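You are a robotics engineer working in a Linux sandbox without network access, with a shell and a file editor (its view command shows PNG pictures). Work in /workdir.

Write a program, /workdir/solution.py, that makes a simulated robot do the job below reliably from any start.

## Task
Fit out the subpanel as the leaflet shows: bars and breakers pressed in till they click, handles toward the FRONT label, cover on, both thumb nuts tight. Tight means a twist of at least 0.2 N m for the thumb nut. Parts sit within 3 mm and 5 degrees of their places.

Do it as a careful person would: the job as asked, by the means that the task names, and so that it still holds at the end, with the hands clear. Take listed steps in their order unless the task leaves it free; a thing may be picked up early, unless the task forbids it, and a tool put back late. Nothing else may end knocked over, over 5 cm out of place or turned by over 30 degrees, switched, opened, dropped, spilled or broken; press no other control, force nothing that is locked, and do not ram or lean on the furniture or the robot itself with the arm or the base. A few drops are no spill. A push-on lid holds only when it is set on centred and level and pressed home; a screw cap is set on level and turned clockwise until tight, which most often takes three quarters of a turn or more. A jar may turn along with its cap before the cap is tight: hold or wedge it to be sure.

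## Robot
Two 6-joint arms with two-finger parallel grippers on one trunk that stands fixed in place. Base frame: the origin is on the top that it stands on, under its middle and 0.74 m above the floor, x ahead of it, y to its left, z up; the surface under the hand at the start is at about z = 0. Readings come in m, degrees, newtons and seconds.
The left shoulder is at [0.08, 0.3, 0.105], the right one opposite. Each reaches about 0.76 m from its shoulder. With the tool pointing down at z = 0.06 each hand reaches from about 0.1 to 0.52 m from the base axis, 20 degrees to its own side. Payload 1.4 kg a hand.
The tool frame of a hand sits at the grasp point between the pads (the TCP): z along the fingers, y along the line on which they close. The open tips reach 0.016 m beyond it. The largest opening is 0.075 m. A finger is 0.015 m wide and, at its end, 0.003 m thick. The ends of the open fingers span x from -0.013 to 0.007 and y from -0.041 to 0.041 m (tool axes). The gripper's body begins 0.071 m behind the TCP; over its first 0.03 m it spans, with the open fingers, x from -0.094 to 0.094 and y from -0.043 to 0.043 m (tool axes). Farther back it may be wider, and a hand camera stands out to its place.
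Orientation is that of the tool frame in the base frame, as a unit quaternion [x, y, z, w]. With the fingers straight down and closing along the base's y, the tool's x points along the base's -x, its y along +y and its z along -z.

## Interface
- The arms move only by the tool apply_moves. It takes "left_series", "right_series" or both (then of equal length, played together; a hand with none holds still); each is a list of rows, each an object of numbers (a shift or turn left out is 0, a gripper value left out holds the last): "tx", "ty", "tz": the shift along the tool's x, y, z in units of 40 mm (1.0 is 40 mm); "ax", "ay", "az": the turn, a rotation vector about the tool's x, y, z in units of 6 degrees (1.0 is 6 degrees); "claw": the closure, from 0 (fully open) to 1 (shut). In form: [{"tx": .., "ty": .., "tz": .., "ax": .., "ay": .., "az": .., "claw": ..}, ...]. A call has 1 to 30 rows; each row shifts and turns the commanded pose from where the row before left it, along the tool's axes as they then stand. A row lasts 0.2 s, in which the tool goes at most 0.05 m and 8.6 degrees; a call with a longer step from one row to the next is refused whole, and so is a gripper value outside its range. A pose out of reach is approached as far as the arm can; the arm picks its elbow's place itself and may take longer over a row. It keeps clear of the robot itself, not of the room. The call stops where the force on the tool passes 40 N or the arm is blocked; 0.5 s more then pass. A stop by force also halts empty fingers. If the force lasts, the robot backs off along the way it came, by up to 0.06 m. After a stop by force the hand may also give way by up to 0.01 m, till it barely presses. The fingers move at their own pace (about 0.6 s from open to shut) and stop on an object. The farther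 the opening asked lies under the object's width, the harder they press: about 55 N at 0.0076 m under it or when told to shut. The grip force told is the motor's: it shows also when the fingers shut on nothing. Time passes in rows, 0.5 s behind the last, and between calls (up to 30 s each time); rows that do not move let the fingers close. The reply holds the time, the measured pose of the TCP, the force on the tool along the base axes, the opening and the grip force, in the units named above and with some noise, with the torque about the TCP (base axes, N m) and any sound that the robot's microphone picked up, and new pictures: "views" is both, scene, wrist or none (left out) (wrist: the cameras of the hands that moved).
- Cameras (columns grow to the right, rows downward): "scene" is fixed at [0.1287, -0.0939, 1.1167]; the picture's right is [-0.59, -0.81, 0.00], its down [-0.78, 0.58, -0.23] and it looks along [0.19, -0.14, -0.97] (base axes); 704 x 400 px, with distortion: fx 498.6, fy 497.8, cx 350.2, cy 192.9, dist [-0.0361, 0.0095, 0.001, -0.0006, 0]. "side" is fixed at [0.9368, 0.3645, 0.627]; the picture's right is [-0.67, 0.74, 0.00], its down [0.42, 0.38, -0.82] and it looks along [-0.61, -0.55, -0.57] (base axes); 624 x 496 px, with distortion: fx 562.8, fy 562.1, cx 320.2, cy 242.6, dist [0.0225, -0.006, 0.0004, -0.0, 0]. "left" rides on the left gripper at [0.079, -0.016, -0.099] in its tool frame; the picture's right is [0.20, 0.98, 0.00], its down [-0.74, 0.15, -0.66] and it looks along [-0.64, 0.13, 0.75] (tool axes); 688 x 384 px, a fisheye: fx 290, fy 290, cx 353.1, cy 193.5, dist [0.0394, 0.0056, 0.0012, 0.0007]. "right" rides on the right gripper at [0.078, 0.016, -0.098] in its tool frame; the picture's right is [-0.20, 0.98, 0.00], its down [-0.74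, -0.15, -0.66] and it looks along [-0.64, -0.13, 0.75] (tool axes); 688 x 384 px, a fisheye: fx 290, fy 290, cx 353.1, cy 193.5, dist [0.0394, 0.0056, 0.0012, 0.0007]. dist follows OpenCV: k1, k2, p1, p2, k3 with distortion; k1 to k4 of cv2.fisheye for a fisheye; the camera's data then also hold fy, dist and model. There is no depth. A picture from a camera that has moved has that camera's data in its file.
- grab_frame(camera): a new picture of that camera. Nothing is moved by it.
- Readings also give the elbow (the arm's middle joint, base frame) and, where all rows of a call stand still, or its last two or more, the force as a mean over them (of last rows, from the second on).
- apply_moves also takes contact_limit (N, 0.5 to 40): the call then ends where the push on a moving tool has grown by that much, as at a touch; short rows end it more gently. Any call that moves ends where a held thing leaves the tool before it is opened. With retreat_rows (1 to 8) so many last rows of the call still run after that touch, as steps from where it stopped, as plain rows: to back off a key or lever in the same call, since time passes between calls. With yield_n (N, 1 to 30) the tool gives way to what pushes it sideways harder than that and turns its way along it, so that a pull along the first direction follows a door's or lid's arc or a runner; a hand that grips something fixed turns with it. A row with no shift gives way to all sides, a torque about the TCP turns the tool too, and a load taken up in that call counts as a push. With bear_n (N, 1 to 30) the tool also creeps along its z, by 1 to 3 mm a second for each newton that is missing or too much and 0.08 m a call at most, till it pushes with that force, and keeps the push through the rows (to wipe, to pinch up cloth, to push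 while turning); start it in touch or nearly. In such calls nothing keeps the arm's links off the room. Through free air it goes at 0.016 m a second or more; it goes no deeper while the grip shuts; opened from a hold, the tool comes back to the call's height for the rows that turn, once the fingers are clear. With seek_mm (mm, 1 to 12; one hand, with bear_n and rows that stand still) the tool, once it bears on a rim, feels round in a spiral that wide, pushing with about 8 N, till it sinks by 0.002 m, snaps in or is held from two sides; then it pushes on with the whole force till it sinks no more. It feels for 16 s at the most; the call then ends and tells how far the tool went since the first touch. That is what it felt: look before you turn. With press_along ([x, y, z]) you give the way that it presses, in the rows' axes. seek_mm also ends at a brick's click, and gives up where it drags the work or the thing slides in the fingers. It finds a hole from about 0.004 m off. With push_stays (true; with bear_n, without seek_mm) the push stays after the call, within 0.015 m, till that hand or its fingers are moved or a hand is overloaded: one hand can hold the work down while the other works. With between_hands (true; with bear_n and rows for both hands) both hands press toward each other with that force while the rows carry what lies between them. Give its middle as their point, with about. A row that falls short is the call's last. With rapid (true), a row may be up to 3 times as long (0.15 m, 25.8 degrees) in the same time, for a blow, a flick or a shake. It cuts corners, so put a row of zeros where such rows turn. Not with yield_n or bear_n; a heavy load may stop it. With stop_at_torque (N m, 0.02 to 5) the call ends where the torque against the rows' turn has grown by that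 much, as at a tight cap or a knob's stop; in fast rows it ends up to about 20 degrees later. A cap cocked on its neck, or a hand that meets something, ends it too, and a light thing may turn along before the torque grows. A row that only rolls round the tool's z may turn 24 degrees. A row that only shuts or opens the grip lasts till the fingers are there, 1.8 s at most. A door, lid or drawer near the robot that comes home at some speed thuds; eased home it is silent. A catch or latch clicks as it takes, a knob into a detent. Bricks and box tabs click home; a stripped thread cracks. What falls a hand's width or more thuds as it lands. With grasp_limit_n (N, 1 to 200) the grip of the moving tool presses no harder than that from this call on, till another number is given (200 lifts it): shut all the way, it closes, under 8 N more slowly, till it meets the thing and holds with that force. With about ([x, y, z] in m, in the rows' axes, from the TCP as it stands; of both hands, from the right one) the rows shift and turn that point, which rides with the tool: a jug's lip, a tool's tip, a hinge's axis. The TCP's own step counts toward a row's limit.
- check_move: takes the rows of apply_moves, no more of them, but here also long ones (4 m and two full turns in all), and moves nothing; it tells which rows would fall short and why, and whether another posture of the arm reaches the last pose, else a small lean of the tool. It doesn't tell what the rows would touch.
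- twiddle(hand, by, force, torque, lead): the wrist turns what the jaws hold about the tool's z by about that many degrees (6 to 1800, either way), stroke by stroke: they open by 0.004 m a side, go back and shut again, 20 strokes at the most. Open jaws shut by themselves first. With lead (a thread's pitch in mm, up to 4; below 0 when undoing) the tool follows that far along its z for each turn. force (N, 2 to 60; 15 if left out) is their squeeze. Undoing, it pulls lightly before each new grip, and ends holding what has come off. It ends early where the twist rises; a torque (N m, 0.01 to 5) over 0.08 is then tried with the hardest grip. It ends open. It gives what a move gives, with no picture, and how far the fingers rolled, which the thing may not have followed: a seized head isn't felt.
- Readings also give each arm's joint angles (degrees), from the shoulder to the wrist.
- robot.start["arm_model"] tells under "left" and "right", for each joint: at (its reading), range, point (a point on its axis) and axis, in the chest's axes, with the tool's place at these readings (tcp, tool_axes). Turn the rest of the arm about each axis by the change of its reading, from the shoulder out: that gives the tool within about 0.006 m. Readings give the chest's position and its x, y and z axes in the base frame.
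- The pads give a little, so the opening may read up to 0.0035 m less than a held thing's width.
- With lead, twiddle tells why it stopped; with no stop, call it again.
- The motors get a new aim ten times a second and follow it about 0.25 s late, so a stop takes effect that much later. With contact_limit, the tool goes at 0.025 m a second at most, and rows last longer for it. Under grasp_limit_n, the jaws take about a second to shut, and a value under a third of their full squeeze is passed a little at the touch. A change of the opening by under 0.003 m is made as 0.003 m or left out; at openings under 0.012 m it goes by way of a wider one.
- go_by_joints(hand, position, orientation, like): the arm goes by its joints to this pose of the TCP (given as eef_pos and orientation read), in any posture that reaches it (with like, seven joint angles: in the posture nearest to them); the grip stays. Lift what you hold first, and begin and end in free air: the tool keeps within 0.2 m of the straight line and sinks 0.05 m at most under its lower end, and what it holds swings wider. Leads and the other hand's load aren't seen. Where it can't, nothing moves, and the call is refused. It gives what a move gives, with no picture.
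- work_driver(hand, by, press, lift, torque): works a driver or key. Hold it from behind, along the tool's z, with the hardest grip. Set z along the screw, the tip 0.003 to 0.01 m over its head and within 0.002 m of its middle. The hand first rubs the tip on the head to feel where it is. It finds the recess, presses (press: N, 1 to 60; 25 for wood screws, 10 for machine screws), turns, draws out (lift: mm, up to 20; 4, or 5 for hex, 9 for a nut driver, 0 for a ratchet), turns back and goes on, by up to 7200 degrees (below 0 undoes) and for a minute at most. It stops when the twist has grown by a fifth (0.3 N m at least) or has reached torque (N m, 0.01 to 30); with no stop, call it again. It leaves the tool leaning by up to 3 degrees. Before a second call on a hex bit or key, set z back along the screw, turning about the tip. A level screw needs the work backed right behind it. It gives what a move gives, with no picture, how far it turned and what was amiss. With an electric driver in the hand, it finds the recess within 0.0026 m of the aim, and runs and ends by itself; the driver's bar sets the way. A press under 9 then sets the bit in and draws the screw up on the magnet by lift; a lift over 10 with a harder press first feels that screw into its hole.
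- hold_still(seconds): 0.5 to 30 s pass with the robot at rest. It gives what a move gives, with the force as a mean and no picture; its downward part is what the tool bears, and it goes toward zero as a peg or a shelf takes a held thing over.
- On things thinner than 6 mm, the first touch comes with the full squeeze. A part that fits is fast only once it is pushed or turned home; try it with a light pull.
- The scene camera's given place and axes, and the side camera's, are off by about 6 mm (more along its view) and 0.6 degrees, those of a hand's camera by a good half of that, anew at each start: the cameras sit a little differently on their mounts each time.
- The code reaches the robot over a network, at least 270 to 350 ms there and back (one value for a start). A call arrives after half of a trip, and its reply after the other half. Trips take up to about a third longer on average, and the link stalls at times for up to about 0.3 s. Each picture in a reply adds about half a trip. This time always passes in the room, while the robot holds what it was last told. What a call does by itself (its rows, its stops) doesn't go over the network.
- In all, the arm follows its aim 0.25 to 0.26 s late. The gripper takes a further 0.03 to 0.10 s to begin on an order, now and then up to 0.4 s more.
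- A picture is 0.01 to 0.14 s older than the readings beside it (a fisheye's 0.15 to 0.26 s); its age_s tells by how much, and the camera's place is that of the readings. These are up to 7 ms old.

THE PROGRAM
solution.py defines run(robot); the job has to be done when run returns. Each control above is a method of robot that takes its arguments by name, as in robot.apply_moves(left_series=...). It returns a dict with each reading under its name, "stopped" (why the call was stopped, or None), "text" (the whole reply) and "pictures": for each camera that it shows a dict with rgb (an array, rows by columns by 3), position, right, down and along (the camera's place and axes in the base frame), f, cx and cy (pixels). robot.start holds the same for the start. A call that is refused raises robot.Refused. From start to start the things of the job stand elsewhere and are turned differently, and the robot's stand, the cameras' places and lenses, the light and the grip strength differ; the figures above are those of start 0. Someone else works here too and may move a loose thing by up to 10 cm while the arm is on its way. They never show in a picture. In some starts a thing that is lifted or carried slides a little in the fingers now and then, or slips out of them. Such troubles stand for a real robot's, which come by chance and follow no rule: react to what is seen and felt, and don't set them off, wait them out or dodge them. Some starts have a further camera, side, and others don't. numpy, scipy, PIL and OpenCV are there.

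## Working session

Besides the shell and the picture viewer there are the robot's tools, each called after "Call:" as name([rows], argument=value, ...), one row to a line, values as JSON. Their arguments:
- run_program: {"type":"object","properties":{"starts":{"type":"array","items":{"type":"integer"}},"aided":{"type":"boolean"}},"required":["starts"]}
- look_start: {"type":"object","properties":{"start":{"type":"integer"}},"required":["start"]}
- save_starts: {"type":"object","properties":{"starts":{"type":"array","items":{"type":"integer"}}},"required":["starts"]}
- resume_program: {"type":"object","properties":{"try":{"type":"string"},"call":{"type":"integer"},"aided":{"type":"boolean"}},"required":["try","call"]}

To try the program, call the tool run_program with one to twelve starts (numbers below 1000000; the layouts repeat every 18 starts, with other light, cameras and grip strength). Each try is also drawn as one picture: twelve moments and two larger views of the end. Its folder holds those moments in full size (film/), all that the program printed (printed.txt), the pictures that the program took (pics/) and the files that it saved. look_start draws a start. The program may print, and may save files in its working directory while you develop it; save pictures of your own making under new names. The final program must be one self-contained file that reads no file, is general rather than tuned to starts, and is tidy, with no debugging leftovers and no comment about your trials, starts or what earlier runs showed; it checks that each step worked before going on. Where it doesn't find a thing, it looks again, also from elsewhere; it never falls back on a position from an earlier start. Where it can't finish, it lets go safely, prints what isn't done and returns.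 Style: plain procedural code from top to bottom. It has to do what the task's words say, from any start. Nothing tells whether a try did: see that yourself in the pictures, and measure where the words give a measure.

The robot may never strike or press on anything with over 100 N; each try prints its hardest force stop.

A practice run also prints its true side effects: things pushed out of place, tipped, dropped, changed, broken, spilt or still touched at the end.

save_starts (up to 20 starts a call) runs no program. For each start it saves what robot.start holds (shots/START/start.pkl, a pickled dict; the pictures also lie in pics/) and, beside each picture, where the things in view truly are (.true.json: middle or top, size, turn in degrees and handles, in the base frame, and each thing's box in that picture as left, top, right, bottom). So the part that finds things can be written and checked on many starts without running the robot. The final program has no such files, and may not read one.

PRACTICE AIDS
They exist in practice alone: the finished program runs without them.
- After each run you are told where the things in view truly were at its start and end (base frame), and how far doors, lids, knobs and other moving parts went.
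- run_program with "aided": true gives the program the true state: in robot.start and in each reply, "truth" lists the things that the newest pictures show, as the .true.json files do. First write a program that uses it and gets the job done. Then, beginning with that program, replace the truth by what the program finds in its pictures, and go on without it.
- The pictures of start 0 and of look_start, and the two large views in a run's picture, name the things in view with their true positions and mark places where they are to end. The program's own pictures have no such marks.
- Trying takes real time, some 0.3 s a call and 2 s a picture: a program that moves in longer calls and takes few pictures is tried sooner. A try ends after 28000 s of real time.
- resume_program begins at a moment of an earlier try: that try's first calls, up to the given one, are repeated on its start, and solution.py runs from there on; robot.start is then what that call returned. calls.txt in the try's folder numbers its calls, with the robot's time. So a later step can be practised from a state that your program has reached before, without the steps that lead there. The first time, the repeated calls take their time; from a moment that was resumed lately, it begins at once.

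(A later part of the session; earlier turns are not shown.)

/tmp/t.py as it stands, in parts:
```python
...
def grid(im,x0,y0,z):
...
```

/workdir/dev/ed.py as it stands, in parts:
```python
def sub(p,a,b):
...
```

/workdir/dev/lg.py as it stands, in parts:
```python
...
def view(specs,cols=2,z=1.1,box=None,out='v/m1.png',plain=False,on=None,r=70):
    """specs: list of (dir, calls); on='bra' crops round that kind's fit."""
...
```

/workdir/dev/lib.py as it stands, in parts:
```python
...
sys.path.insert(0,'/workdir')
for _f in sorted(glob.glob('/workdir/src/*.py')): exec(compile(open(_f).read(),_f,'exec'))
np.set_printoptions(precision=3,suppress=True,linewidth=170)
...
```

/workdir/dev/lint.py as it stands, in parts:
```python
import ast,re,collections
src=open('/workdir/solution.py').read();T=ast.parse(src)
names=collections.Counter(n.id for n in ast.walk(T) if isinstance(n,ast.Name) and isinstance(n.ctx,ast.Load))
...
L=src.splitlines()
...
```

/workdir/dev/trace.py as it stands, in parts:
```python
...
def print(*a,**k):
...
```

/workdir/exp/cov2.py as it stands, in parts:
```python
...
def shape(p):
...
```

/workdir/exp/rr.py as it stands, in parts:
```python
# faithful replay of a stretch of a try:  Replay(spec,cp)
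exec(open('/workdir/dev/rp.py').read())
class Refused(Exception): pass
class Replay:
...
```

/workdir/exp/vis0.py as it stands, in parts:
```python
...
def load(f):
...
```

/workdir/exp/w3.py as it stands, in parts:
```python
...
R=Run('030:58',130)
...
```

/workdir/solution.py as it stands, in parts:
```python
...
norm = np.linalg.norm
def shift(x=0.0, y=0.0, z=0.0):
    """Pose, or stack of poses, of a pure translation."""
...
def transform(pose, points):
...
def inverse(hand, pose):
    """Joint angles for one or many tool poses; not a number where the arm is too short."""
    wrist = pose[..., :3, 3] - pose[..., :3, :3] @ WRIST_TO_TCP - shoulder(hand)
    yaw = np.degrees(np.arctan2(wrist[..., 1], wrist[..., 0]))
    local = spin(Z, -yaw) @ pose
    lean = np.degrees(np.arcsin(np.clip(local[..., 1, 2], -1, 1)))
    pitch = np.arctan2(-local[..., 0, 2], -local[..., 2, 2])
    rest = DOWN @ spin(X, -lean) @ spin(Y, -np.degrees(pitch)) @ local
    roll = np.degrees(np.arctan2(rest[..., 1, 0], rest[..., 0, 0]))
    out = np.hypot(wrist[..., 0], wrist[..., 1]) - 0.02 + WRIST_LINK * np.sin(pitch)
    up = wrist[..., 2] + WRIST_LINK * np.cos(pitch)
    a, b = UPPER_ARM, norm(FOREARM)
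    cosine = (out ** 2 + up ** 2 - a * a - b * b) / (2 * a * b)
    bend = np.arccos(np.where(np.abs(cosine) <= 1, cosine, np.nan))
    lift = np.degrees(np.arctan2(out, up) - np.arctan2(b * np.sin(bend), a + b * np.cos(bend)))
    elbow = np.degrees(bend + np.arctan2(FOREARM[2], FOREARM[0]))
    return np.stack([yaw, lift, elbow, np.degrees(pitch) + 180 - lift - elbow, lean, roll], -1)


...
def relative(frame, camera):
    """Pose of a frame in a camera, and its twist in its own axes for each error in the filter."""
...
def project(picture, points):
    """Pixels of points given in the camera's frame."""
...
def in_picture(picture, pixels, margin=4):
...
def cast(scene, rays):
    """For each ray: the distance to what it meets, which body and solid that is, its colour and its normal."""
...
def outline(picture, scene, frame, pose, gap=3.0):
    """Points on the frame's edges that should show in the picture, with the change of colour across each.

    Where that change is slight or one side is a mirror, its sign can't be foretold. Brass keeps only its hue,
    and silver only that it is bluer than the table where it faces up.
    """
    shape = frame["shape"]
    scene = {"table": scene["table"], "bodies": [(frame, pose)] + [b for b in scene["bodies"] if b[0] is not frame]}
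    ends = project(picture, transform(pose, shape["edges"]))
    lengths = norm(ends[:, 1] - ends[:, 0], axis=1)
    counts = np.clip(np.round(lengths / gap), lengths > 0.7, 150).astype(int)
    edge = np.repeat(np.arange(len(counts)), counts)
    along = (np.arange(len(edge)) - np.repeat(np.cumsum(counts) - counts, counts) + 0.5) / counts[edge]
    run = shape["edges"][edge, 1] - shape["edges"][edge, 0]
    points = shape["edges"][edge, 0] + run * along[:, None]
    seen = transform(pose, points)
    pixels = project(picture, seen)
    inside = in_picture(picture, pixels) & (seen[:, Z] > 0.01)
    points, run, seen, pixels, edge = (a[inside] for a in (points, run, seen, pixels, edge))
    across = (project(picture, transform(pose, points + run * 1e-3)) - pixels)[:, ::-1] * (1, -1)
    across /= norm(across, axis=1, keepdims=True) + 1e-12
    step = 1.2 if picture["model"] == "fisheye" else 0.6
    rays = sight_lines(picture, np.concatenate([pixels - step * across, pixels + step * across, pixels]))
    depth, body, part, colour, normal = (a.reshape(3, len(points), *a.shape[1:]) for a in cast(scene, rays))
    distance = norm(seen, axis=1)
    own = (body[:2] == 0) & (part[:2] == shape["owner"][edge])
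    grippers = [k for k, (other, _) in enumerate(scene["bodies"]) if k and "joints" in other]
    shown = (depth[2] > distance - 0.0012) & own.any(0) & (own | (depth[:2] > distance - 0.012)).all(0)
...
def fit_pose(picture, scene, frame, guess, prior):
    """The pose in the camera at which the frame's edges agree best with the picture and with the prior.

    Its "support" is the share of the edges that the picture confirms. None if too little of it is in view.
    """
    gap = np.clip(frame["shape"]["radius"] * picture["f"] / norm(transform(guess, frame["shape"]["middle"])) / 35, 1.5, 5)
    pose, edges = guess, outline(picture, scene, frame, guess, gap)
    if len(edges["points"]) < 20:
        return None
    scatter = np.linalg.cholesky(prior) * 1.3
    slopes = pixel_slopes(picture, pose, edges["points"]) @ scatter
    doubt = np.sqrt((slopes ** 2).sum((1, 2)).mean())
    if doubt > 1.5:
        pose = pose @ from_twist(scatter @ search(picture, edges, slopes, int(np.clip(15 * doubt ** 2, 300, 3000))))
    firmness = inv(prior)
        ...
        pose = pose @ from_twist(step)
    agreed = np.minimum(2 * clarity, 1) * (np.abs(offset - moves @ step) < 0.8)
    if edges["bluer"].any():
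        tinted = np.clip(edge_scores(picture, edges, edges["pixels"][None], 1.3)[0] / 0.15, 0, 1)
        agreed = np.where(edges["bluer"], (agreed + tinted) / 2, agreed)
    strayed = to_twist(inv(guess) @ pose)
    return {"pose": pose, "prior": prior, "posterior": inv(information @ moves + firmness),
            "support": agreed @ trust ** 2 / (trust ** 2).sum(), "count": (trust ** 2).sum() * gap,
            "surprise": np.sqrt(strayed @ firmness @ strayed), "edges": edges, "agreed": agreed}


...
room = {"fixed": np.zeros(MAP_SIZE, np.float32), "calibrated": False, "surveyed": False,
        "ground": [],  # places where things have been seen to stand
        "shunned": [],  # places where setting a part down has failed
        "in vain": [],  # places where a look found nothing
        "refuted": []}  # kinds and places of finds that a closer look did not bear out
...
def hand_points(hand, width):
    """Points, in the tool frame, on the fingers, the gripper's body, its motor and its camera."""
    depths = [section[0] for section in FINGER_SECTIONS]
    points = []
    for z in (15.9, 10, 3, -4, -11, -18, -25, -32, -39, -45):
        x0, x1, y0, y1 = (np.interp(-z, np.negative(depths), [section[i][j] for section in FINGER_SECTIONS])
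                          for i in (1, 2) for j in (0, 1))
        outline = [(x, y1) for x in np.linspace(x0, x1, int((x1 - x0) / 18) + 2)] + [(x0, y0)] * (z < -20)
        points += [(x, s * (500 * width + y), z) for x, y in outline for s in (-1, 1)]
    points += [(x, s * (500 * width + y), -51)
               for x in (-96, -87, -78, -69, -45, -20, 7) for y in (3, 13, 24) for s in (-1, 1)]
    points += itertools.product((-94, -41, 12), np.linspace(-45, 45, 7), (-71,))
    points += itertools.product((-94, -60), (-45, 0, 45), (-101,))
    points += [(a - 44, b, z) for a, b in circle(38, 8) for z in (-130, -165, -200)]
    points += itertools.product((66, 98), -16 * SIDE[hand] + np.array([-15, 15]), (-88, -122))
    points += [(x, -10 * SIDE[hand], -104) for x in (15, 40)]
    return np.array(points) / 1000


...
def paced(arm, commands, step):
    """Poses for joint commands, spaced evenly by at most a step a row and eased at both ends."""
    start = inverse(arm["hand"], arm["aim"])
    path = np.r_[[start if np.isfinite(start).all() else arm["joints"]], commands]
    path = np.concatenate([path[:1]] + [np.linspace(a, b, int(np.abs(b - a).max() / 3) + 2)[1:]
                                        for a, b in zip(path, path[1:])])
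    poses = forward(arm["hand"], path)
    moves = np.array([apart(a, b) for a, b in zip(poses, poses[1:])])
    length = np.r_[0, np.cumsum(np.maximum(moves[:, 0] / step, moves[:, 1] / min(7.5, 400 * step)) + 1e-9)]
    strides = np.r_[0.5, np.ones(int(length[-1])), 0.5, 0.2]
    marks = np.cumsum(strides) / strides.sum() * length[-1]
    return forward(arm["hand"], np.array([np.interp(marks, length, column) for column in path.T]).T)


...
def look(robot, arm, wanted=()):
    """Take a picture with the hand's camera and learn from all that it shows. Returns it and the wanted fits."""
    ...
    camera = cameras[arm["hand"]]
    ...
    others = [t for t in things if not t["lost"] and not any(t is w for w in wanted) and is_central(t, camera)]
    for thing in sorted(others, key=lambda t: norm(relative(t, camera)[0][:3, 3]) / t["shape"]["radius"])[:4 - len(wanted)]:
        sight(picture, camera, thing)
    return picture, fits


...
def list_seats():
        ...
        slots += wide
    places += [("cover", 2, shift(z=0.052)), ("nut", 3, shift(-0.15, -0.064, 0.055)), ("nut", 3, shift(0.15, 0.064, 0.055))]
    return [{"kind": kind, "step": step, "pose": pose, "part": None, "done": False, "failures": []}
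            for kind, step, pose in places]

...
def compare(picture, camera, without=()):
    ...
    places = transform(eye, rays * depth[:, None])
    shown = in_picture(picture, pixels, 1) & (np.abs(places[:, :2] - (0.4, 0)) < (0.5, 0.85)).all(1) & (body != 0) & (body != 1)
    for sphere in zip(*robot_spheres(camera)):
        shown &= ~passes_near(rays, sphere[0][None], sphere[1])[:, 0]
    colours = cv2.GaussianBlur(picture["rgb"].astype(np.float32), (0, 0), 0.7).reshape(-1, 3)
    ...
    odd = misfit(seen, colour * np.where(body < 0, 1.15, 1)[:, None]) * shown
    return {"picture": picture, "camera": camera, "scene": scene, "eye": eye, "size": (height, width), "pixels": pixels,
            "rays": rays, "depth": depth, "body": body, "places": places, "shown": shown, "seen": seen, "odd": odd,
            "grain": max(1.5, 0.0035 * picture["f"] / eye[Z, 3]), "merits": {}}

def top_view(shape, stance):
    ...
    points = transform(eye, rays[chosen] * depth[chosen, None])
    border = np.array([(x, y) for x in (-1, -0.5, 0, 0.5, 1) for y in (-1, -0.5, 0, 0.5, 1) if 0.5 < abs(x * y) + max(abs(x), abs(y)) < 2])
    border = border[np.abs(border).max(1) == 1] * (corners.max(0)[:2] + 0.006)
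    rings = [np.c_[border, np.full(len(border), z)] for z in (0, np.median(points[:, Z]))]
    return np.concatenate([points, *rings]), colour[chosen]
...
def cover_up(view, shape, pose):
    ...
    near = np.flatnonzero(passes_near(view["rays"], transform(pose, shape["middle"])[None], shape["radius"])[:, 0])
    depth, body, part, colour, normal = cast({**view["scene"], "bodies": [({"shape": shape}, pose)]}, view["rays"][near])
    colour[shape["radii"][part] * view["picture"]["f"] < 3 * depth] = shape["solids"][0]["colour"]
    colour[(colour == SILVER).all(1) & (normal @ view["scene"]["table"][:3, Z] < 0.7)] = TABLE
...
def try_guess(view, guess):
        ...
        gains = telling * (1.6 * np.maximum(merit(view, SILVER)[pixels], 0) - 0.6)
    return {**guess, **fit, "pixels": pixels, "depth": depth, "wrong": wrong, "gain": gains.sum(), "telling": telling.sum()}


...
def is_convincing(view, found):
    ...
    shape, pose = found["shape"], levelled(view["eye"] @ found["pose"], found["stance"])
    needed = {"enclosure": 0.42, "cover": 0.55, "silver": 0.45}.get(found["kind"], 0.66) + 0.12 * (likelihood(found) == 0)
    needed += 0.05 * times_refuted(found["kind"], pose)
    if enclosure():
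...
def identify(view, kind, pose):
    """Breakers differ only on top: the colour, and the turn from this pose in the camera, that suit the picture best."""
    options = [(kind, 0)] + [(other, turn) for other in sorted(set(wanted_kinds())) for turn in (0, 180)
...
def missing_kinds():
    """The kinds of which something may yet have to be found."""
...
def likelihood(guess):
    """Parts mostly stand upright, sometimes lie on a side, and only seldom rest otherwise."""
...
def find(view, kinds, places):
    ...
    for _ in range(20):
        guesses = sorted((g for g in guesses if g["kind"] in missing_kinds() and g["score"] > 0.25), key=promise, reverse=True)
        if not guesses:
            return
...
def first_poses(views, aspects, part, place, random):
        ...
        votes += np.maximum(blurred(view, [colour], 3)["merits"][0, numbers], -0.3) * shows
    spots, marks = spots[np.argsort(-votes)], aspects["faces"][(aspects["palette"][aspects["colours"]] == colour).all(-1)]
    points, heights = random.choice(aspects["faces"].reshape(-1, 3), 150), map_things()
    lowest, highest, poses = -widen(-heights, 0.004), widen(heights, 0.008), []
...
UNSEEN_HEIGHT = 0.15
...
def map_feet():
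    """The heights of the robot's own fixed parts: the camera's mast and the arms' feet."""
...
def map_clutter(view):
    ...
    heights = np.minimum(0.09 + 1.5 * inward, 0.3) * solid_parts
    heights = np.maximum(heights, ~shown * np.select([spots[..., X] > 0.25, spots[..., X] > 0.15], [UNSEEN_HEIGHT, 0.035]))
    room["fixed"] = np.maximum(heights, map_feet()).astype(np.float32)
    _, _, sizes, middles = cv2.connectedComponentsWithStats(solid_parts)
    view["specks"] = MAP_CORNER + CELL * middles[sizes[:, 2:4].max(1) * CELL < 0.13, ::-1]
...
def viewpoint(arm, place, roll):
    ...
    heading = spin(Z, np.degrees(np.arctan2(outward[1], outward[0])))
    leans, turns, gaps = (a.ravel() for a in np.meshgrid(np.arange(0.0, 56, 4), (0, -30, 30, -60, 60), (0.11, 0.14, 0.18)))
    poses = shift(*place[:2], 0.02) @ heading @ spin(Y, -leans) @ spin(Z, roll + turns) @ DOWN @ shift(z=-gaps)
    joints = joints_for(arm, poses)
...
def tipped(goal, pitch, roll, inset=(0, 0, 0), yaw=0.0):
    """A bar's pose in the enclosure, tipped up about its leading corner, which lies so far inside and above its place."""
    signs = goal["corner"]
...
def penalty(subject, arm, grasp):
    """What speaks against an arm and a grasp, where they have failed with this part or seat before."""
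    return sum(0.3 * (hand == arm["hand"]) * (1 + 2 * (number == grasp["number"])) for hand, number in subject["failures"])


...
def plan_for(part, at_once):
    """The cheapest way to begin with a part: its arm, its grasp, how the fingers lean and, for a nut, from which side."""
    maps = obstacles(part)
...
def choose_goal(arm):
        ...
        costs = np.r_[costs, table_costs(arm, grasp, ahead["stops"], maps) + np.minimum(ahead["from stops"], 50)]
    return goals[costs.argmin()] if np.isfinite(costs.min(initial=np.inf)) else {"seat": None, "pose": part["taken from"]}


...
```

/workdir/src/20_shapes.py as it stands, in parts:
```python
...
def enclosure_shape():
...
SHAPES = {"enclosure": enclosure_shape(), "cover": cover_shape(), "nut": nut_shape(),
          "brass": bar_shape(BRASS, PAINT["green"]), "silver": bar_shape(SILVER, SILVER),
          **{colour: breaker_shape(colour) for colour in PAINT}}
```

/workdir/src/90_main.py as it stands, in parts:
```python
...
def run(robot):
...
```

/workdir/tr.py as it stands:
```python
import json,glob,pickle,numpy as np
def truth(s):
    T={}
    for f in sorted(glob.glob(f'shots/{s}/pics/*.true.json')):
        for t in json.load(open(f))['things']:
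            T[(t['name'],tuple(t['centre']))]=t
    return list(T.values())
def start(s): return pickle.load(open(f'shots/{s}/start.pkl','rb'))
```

```bash
cd /workdir && cp -r src src_bak_031 && grep -n '"places"\|"edges"\]\|"agreed"\|"rays"\|"pixels"' src/*.py | cut -c1-150; cat > exp/e.py <<'E'
exec(open('/workdir/dev/ed.py').read())
sub('40_','''    gap = np.clip(frame["shape"]["radius"] * picture["f"] / norm(transform(guess, frame["shape"]["middle"])) / 35, 1.5, 5)
''','''    shape = frame["shape"]
    gap = np.clip(shape["radius"] * picture["f"] / norm(transform(guess, shape["middle"])) / 35, 1.5, 5)
''')
sub('40_','''np.sqrt(strayed @ firmness @ strayed), "edges": edges, "agreed": agreed}''','''np.sqrt(strayed @ firmness @ strayed)}''')
sub('40_','''    run = shape["edges"][edge, 1] - shape["edges"][edge, 0]
    points = shape["edges"][edge, 0] + run * along[:, None]''','''    span = shape["edges"][edge, 1] - shape["edges"][edge, 0]
    points = shape["edges"][edge, 0] + span * along[:, None]''')
sub('40_','''    points, run, seen, pixels, edge = (a[inside] for a in (points, run, seen, pixels, edge))
    across = (project(picture, transform(pose, points + run * 1e-3)) - pixels)''','''    points, span, seen, pixels, edge = (a[inside] for a in (points, span, seen, pixels, edge))
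    across = (project(picture, transform(pose, points + span * 1e-3)) - pixels)''')
sub('55_','''    for thing in sorted(others, key=lambda t: norm(relative(t, camera)[0][:3, 3]) / t["shape"]["radius"])[:4 - len(wanted)]:
''','''    others.sort(key=lambda t: norm(relative(t, camera)[0][:3, 3]) / t["shape"]["radius"])
    for thing in others[:4 - len(wanted)]:
''')
sub('55_','np.interp(marks, length, column) for column in path.T','np.interp(marks, length, angles) for angles in path.T')
sub('60_','''    places += [("cover", 2, shift(z=0.052)), ("nut", 3, shift(-0.15, -0.064, 0.055)), ("nut", 3, shift(0.15, 0.064, 0.055))]
''','''    places += [("cover", 2, shift(z=0.052)), *(("nut", 3, shift(s * 0.15, s * 0.064, 0.055)) for s in (-1, 1))]
''')
sub('65_','''    shown = in_picture(picture, pixels, 1) & (np.abs(places[:, :2] - (0.4, 0)) < (0.5, 0.85)).all(1) & (body != 0) & (body != 1)
''','''    shown = in_picture(picture, pixels, 1) & (np.abs(places[:, :2] - (0.4, 0)) < (0.5, 0.85)).all(1)
    shown &= ~np.isin(body, range(len(arms)))
''')
sub('65_','''    return {"picture": picture, "camera": camera, "scene": scene, "eye": eye, "size": (height, width), "pixels": pixels,
            "rays": rays, "depth": depth, "body": body, "places": places, "shown": shown, "seen": seen, "odd": odd,
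''','''    return {"picture": picture, "camera": camera, "scene": scene, "eye": eye, "size": (height, width),
            "rays": rays, "depth": depth, "body": body, "shown": shown, "seen": seen, "odd": odd,
''')
sub('65_','''    border = np.array([(x, y) for x in (-1, -0.5, 0, 0.5, 1) for y in (-1, -0.5, 0, 0.5, 1) if 0.5 < abs(x * y) + max(abs(x), abs(y)) < 2])
    border = border[np.abs(border).max(1) == 1] * (corners.max(0)[:2] + 0.006)
''','''    grid = np.array(list(itertools.product((-1, -0.5, 0, 0.5, 1), repeat=2)))
    border = grid[(np.abs(grid) == 1).sum(1) == 1] * (corners.max(0)[:2] + 0.006)
''')
sub('65_','''    depth, body, part, colour, normal = cast({**view["scene"], "bodies": [({"shape": shape}, pose)]}, view["rays"][near])
''','''    alone = {**view["scene"], "bodies": [({"shape": shape}, pose)]}
    depth, body, part, colour, normal = cast(alone, view["rays"][near])
''')
sub('65_','''"wrong": wrong, "gain": gains.sum(), "telling": telling.sum()}''','''"wrong": wrong,
            "gain": gains.sum(), "telling": telling.sum()}''')
sub('65_','''.get(found["kind"], 0.66) + 0.12 * (likelihood(found) == 0)
    needed += 0.05 * times_refuted''','''.get(found["kind"], 0.66)
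    needed += 0.12 * (likelihood(found) == 0) + 0.05 * times_refuted''')
sub('65_','''"""Breakers differ only on top: the colour, and the turn from this pose in the camera, that suit the picture best."""''','''"""Breakers differ only on top: the colour, and the turn from this pose in the camera, that suit the view best."""''')
sub('65_','''        guesses = sorted((g for g in guesses if g["kind"] in missing_kinds() and g["score"] > 0.25), key=promise, reverse=True)
''','''        guesses = [g for g in guesses if g["kind"] in missing_kinds() and g["score"] > 0.25]
        guesses.sort(key=promise, reverse=True)
''')
sub('67_','''    spots, marks = spots[np.argsort(-votes)], aspects["faces"][(aspects["palette"][aspects["colours"]] == colour).all(-1)]
''','''    spots = spots[np.argsort(-votes)]
    marks = aspects["faces"][(aspects["palette"][aspects["colours"]] == colour).all(-1)]
''')
sub('70_','''    heights = np.maximum(heights, ~shown * np.select([spots[..., X] > 0.25, spots[..., X] > 0.15], [UNSEEN_HEIGHT, 0.035]))
    room["fixed"] = np.maximum(heights, map_feet()).astype(np.float32)
''','''    unseen = ~shown * np.select([spots[..., X] > 0.25, spots[..., X] > 0.15], [UNSEEN_HEIGHT, 0.035])
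    room["fixed"] = np.max([heights, unseen, map_feet()], 0).astype(np.float32)
''')
sub('70_','''    leans, turns, gaps = (a.ravel() for a in np.meshgrid(np.arange(0.0, 56, 4), (0, -30, 30, -60, 60), (0.11, 0.14, 0.18)))
''','''    leans, turns, gaps = map(np.ravel, np.meshgrid(np.arange(0.0, 56, 4), (0, -30, 30, -60, 60), (0.11, 0.14, 0.18)))
''')
sub('75_','''"""A bar's pose in the enclosure, tipped up about its leading corner, which lies so far inside and above its place."""''','''"""A bar's pose in the enclosure, tipped about its leading corner, which lies so far inside and over its place."""''')
sub('75_','''    return sum(0.3 * (hand == arm["hand"]) * (1 + 2 * (number == grasp["number"])) for hand, number in subject["failures"])
''','''    return sum(0.3 + 0.6 * (number == grasp["number"]) for hand, number in subject["failures"] if hand == arm["hand"])
''')
sub('75_','''"""The cheapest way to begin with a part: its arm, its grasp, how the fingers lean and, for a nut, from which side."""''','''"""The cheapest way to begin with a part: the arm, the grasp, how the fingers lean and, for a nut, the side."""''')
sub('75_','''    return goals[costs.argmin()] if np.isfinite(costs.min(initial=np.inf)) else {"seat": None, "pose": part["taken from"]}
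''','''    if np.isfinite(costs.min(initial=np.inf)):
        return goals[costs.argmin()]
    return {"seat": None, "pose": part["taken from"]}
''')
sub('10_','''    lift = np.degrees(np.arctan2(out, up)''','''    tilt = np.degrees(np.arctan2(out, up)''')
sub('10_','''[yaw, lift, elbow, np.degrees(pitch) + 180 - lift - elbow, lean, roll]''','''[yaw, tilt, elbow, np.degrees(pitch) + 180 - tilt - elbow, lean, roll]''')
sub('50_','''        outline = [(x, y1) for x''','''        rim = [(x, y1) for x''')
sub('50_','''for x, y in outline for s''','''for x, y in rim for s''')
import re
for pre,a,b in (('70_','attempt','lap'),('80_','attempt','tries')):
    f=glob.glob(f'/workdir/src/{pre}*.py')[0];s=open(f).read();open(f,'w').write(re.sub(rf'\b{a}\b',b,s))
for f in glob.glob('/workdir/src/*.py'):
    s=open(f).read();open(f,'w').write(s.strip('\n')+'\n\n\n')
E
head -20 dev/ed.py; python exp/e.py; cat > build.py <<'E'
import sys,glob
parts=[open(f).read() for f in sorted(glob.glob('/workdir/src/*.py'))]
text=''.join(parts).rstrip()+'\n'
if sys.argv[1:]: text=text.replace('np.sqrt(strayed @ firmness @ strayed)}','np.sqrt(strayed @ firmness @ strayed), "edges": edges, "agreed": agreed}')
for f in sys.argv[1:]: text+='\n\n'+open('/workdir/dev/'+f+'.py').read()
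open('/workdir/solution.py','w').write(text);compile(text,'solution.py','exec');print(len(text.splitlines()),'lines')
E
sed -i "s|exec(compile(open(_f).read(),_f,'exec'))|exec(compile(open(_f).read().replace('np.sqrt(strayed @ firmness @ strayed)}','np.sqrt(strayed @ firmness @ strayed), \"edges\": edges, \"agreed\": agreed}'),_f,'exec'))|" dev/lib.py; python build.py; python dev/lint.py; awk 'length>120{print FILENAME":"FNR": "$0}' src/*.py; grep -n 'view\["pixels"\]\|"places"' src/*.py dev/*.py | cut -c1-120
```

```text
src/20_shapes.py:41:            "edges": np.concatenate([s["edges"] for s in solids]),
src/20_shapes.py:42:            "owner": np.concatenate([[k] * len(s["edges"]) for k, s in enumerate(solids)]),
src/40_vision.py:95:    ends = project(picture, transform(pose, shape["edges"]))
src/40_vision.py:100:    run = shape["edges"][edge, 1] - shape["edges"][edge, 0]
src/40_vision.py:101:    points = shape["edges"][edge, 0] + run * along[:, None]
src/40_vision.py:129:    edges = {"points": points, "pixels": pixels, "across": across, "trust": trust, "bluer": bluer,
src/40_vision.py:177:        pixels = edges["pixels"] + (guesses @ slopes.reshape(-1, 6).T).reshape(len(guesses), -1, 2)
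src/40_vision.py:192:    line = edges["pixels"][:, None] + across * steps[:, None]
src/40_vision.py:226:        edges["pixels"] = project(picture, transform(pose, edges["points"]))
src/40_vision.py:239:        tinted = np.clip(edge_scores(picture, edges, edges["pixels"][None], 1.3)[0] / 0.15, 0, 1)
src/40_vision.py:244:            "surprise": np.sqrt(strayed @ firmness @ strayed), "edges": edges, "agreed": agreed}
src/50_room.py:79:    for a, b in shape["edges"]:
src/65_finding.py:77:    return {"picture": picture, "camera": camera, "scene": scene, "eye": eye, "size": (height, width), "pixels": pixels,
src/65_finding.py:78:            "rays": rays, "depth": depth, "body": body, "places": places, "shown": shown, "seen": seen, "odd": odd,
src/65_finding.py:177:    near = np.flatnonzero(passes_near(view["rays"], transform(pose, shape["middle"])[None], shape["radius"])[:, 0])
src/65_finding.py:178:    depth, body, part, colour, normal = cast({**view["scene"], "bodies": [({"shape": shape}, pose)]}, view["rays"][near])
src/65_finding.py:202:    return {**guess, **fit, "pixels": pixels, "depth": depth, "wrong": wrong, "gain": gains.sum(), "telling": telling.sum()}
src/65_finding.py:259:        view[key][found["pixels"]] = values
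src/65_finding.py:329:        size = max([len(found["pixels"]) for found in finds], default=1)
src/67_fallen.py:58:    pixels, numbers, shows = meet_view(view, transform(poses, aspects["edges"][k]))
src/67_fallen.py:59:    across = project(view["picture"], transform(poses, aspects["edges"][k] + 0.001 * aspects["across"][k])) - pixels
def sub(p,a,b):
    import glob
    p=glob.glob('/workdir/src/'+p+'*')[0] if '/' not in p else p;s=open(p).read();assert s.count(a)>=1,(p,a);open(p,'w').write(s.replace(a,b))
def between(p,a,b,new):
    import glob
    p=glob.glob('/workdir/src/'+p+'*')[0];s=open(p).read();i=s.index(a);j=s.index(b,i) if b else len(s);open(p,'w').write(s[:i]+new+s[j:])
2545 lines
shadows survey {'attempt'}
shadows settle_on {'attempt'}
shadows line_up {'attempt'}
keys once ['left', '_eef_pos', '_orientation', 'position', 'down', 'along', '_width', 'dist', ' ', 'pop', 'tx', 'ty', 'tz', 'ax', 'ay', 'az', 'claw', '_series', 'told', 'wrist', 'breaker', '_wrist_torque']
spacing 16 ------------------------ poses
spacing 1516 t has fallen onto other things
spacing 2451 ---------------------- the jobTraceback (most recent call last):
  File "/workdir/exp/e.py", line 77, in <module>
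    f=glob.glob(f'/workdir/src/{pre}*.py')[0];s=open(f).read();open(f,'w').write(re.sub(rf'\b{a}\b',b,s))
      ^^^^
NameError: name 'glob' is not defined. Did you forget to import 'glob'?
```

```bash
cd /workdir && cat > exp/e.py <<'E'
import re,glob
for pre,a,b in (('70_','attempt','lap'),('80_','attempt','tries')):
    f=glob.glob(f'/workdir/src/{pre}*.py')[0];s=open(f).read();open(f,'w').write(re.sub(rf'\b{a}\b',b,s))
for f in glob.glob('/workdir/src/*.py'):
    s=open(f).read();open(f,'w').write(s.strip('\n')+'\n\n\n')
E
python exp/e.py; python build.py; python dev/lint.py; awk 'length>120{print FILENAME":"FNR": "$0}' src/*.py
cat > exp/t.py <<'E'
# the tidied code must repeat the logged try call for call
exec(open('/workdir/exp/rr.py').read())
import pickle
rb=Replay('031:64',0,110)
st=rb.R.L[0][1];st=dict(st,pictures={c:load(f) for c,f in rb.R.M[0].items()});rb.start=st
SHAPES['enclosure']=enclosure_shape()
_n=rb._next
worst=[0]
def nx(name,k):
    r=_n(name,k);e=rb.R.C[rb.n]
    for a,v in k.items():
        if a.endswith('series') and len(v)==len(e[3][a]): worst[0]=max(worst[0],max(abs(x[q]-y[q]) for x,y in zip(v,e[3][a]) for q in x))
    return r
rb._next=nx
t=time.time()
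try: run(rb)
except SystemExit: print('end',rb.n,worst,time.time()-t,[s['done'] for s in seats])
E
OMP_NUM_THREADS=1 python exp/t.py | head
```

```text
2549 lines
keys once ['left', '_eef_pos', '_orientation', 'position', 'down', 'along', '_width', 'dist', ' ', 'pop', 'tx', 'ty', 'tz', 'ax', 'ay', 'az', 'claw', '_series', 'told', 'wrist', 'breaker', '_wrist_torque']
spacing 16 ------------------------ poses
end 111 [3.2593319709839363e-10] 60.42764687538147 [True, True, False, False, False, False, False, False, False, False, False, False, False, False, False, False]
```

```bash
cd /workdir && python build.py hooks trace && df -h /workdir | tail -1 && du -sh runs
```

```text
2646 lines
/dev/vda        252G  7.3G   74G   9% /
5.5G	runs
```

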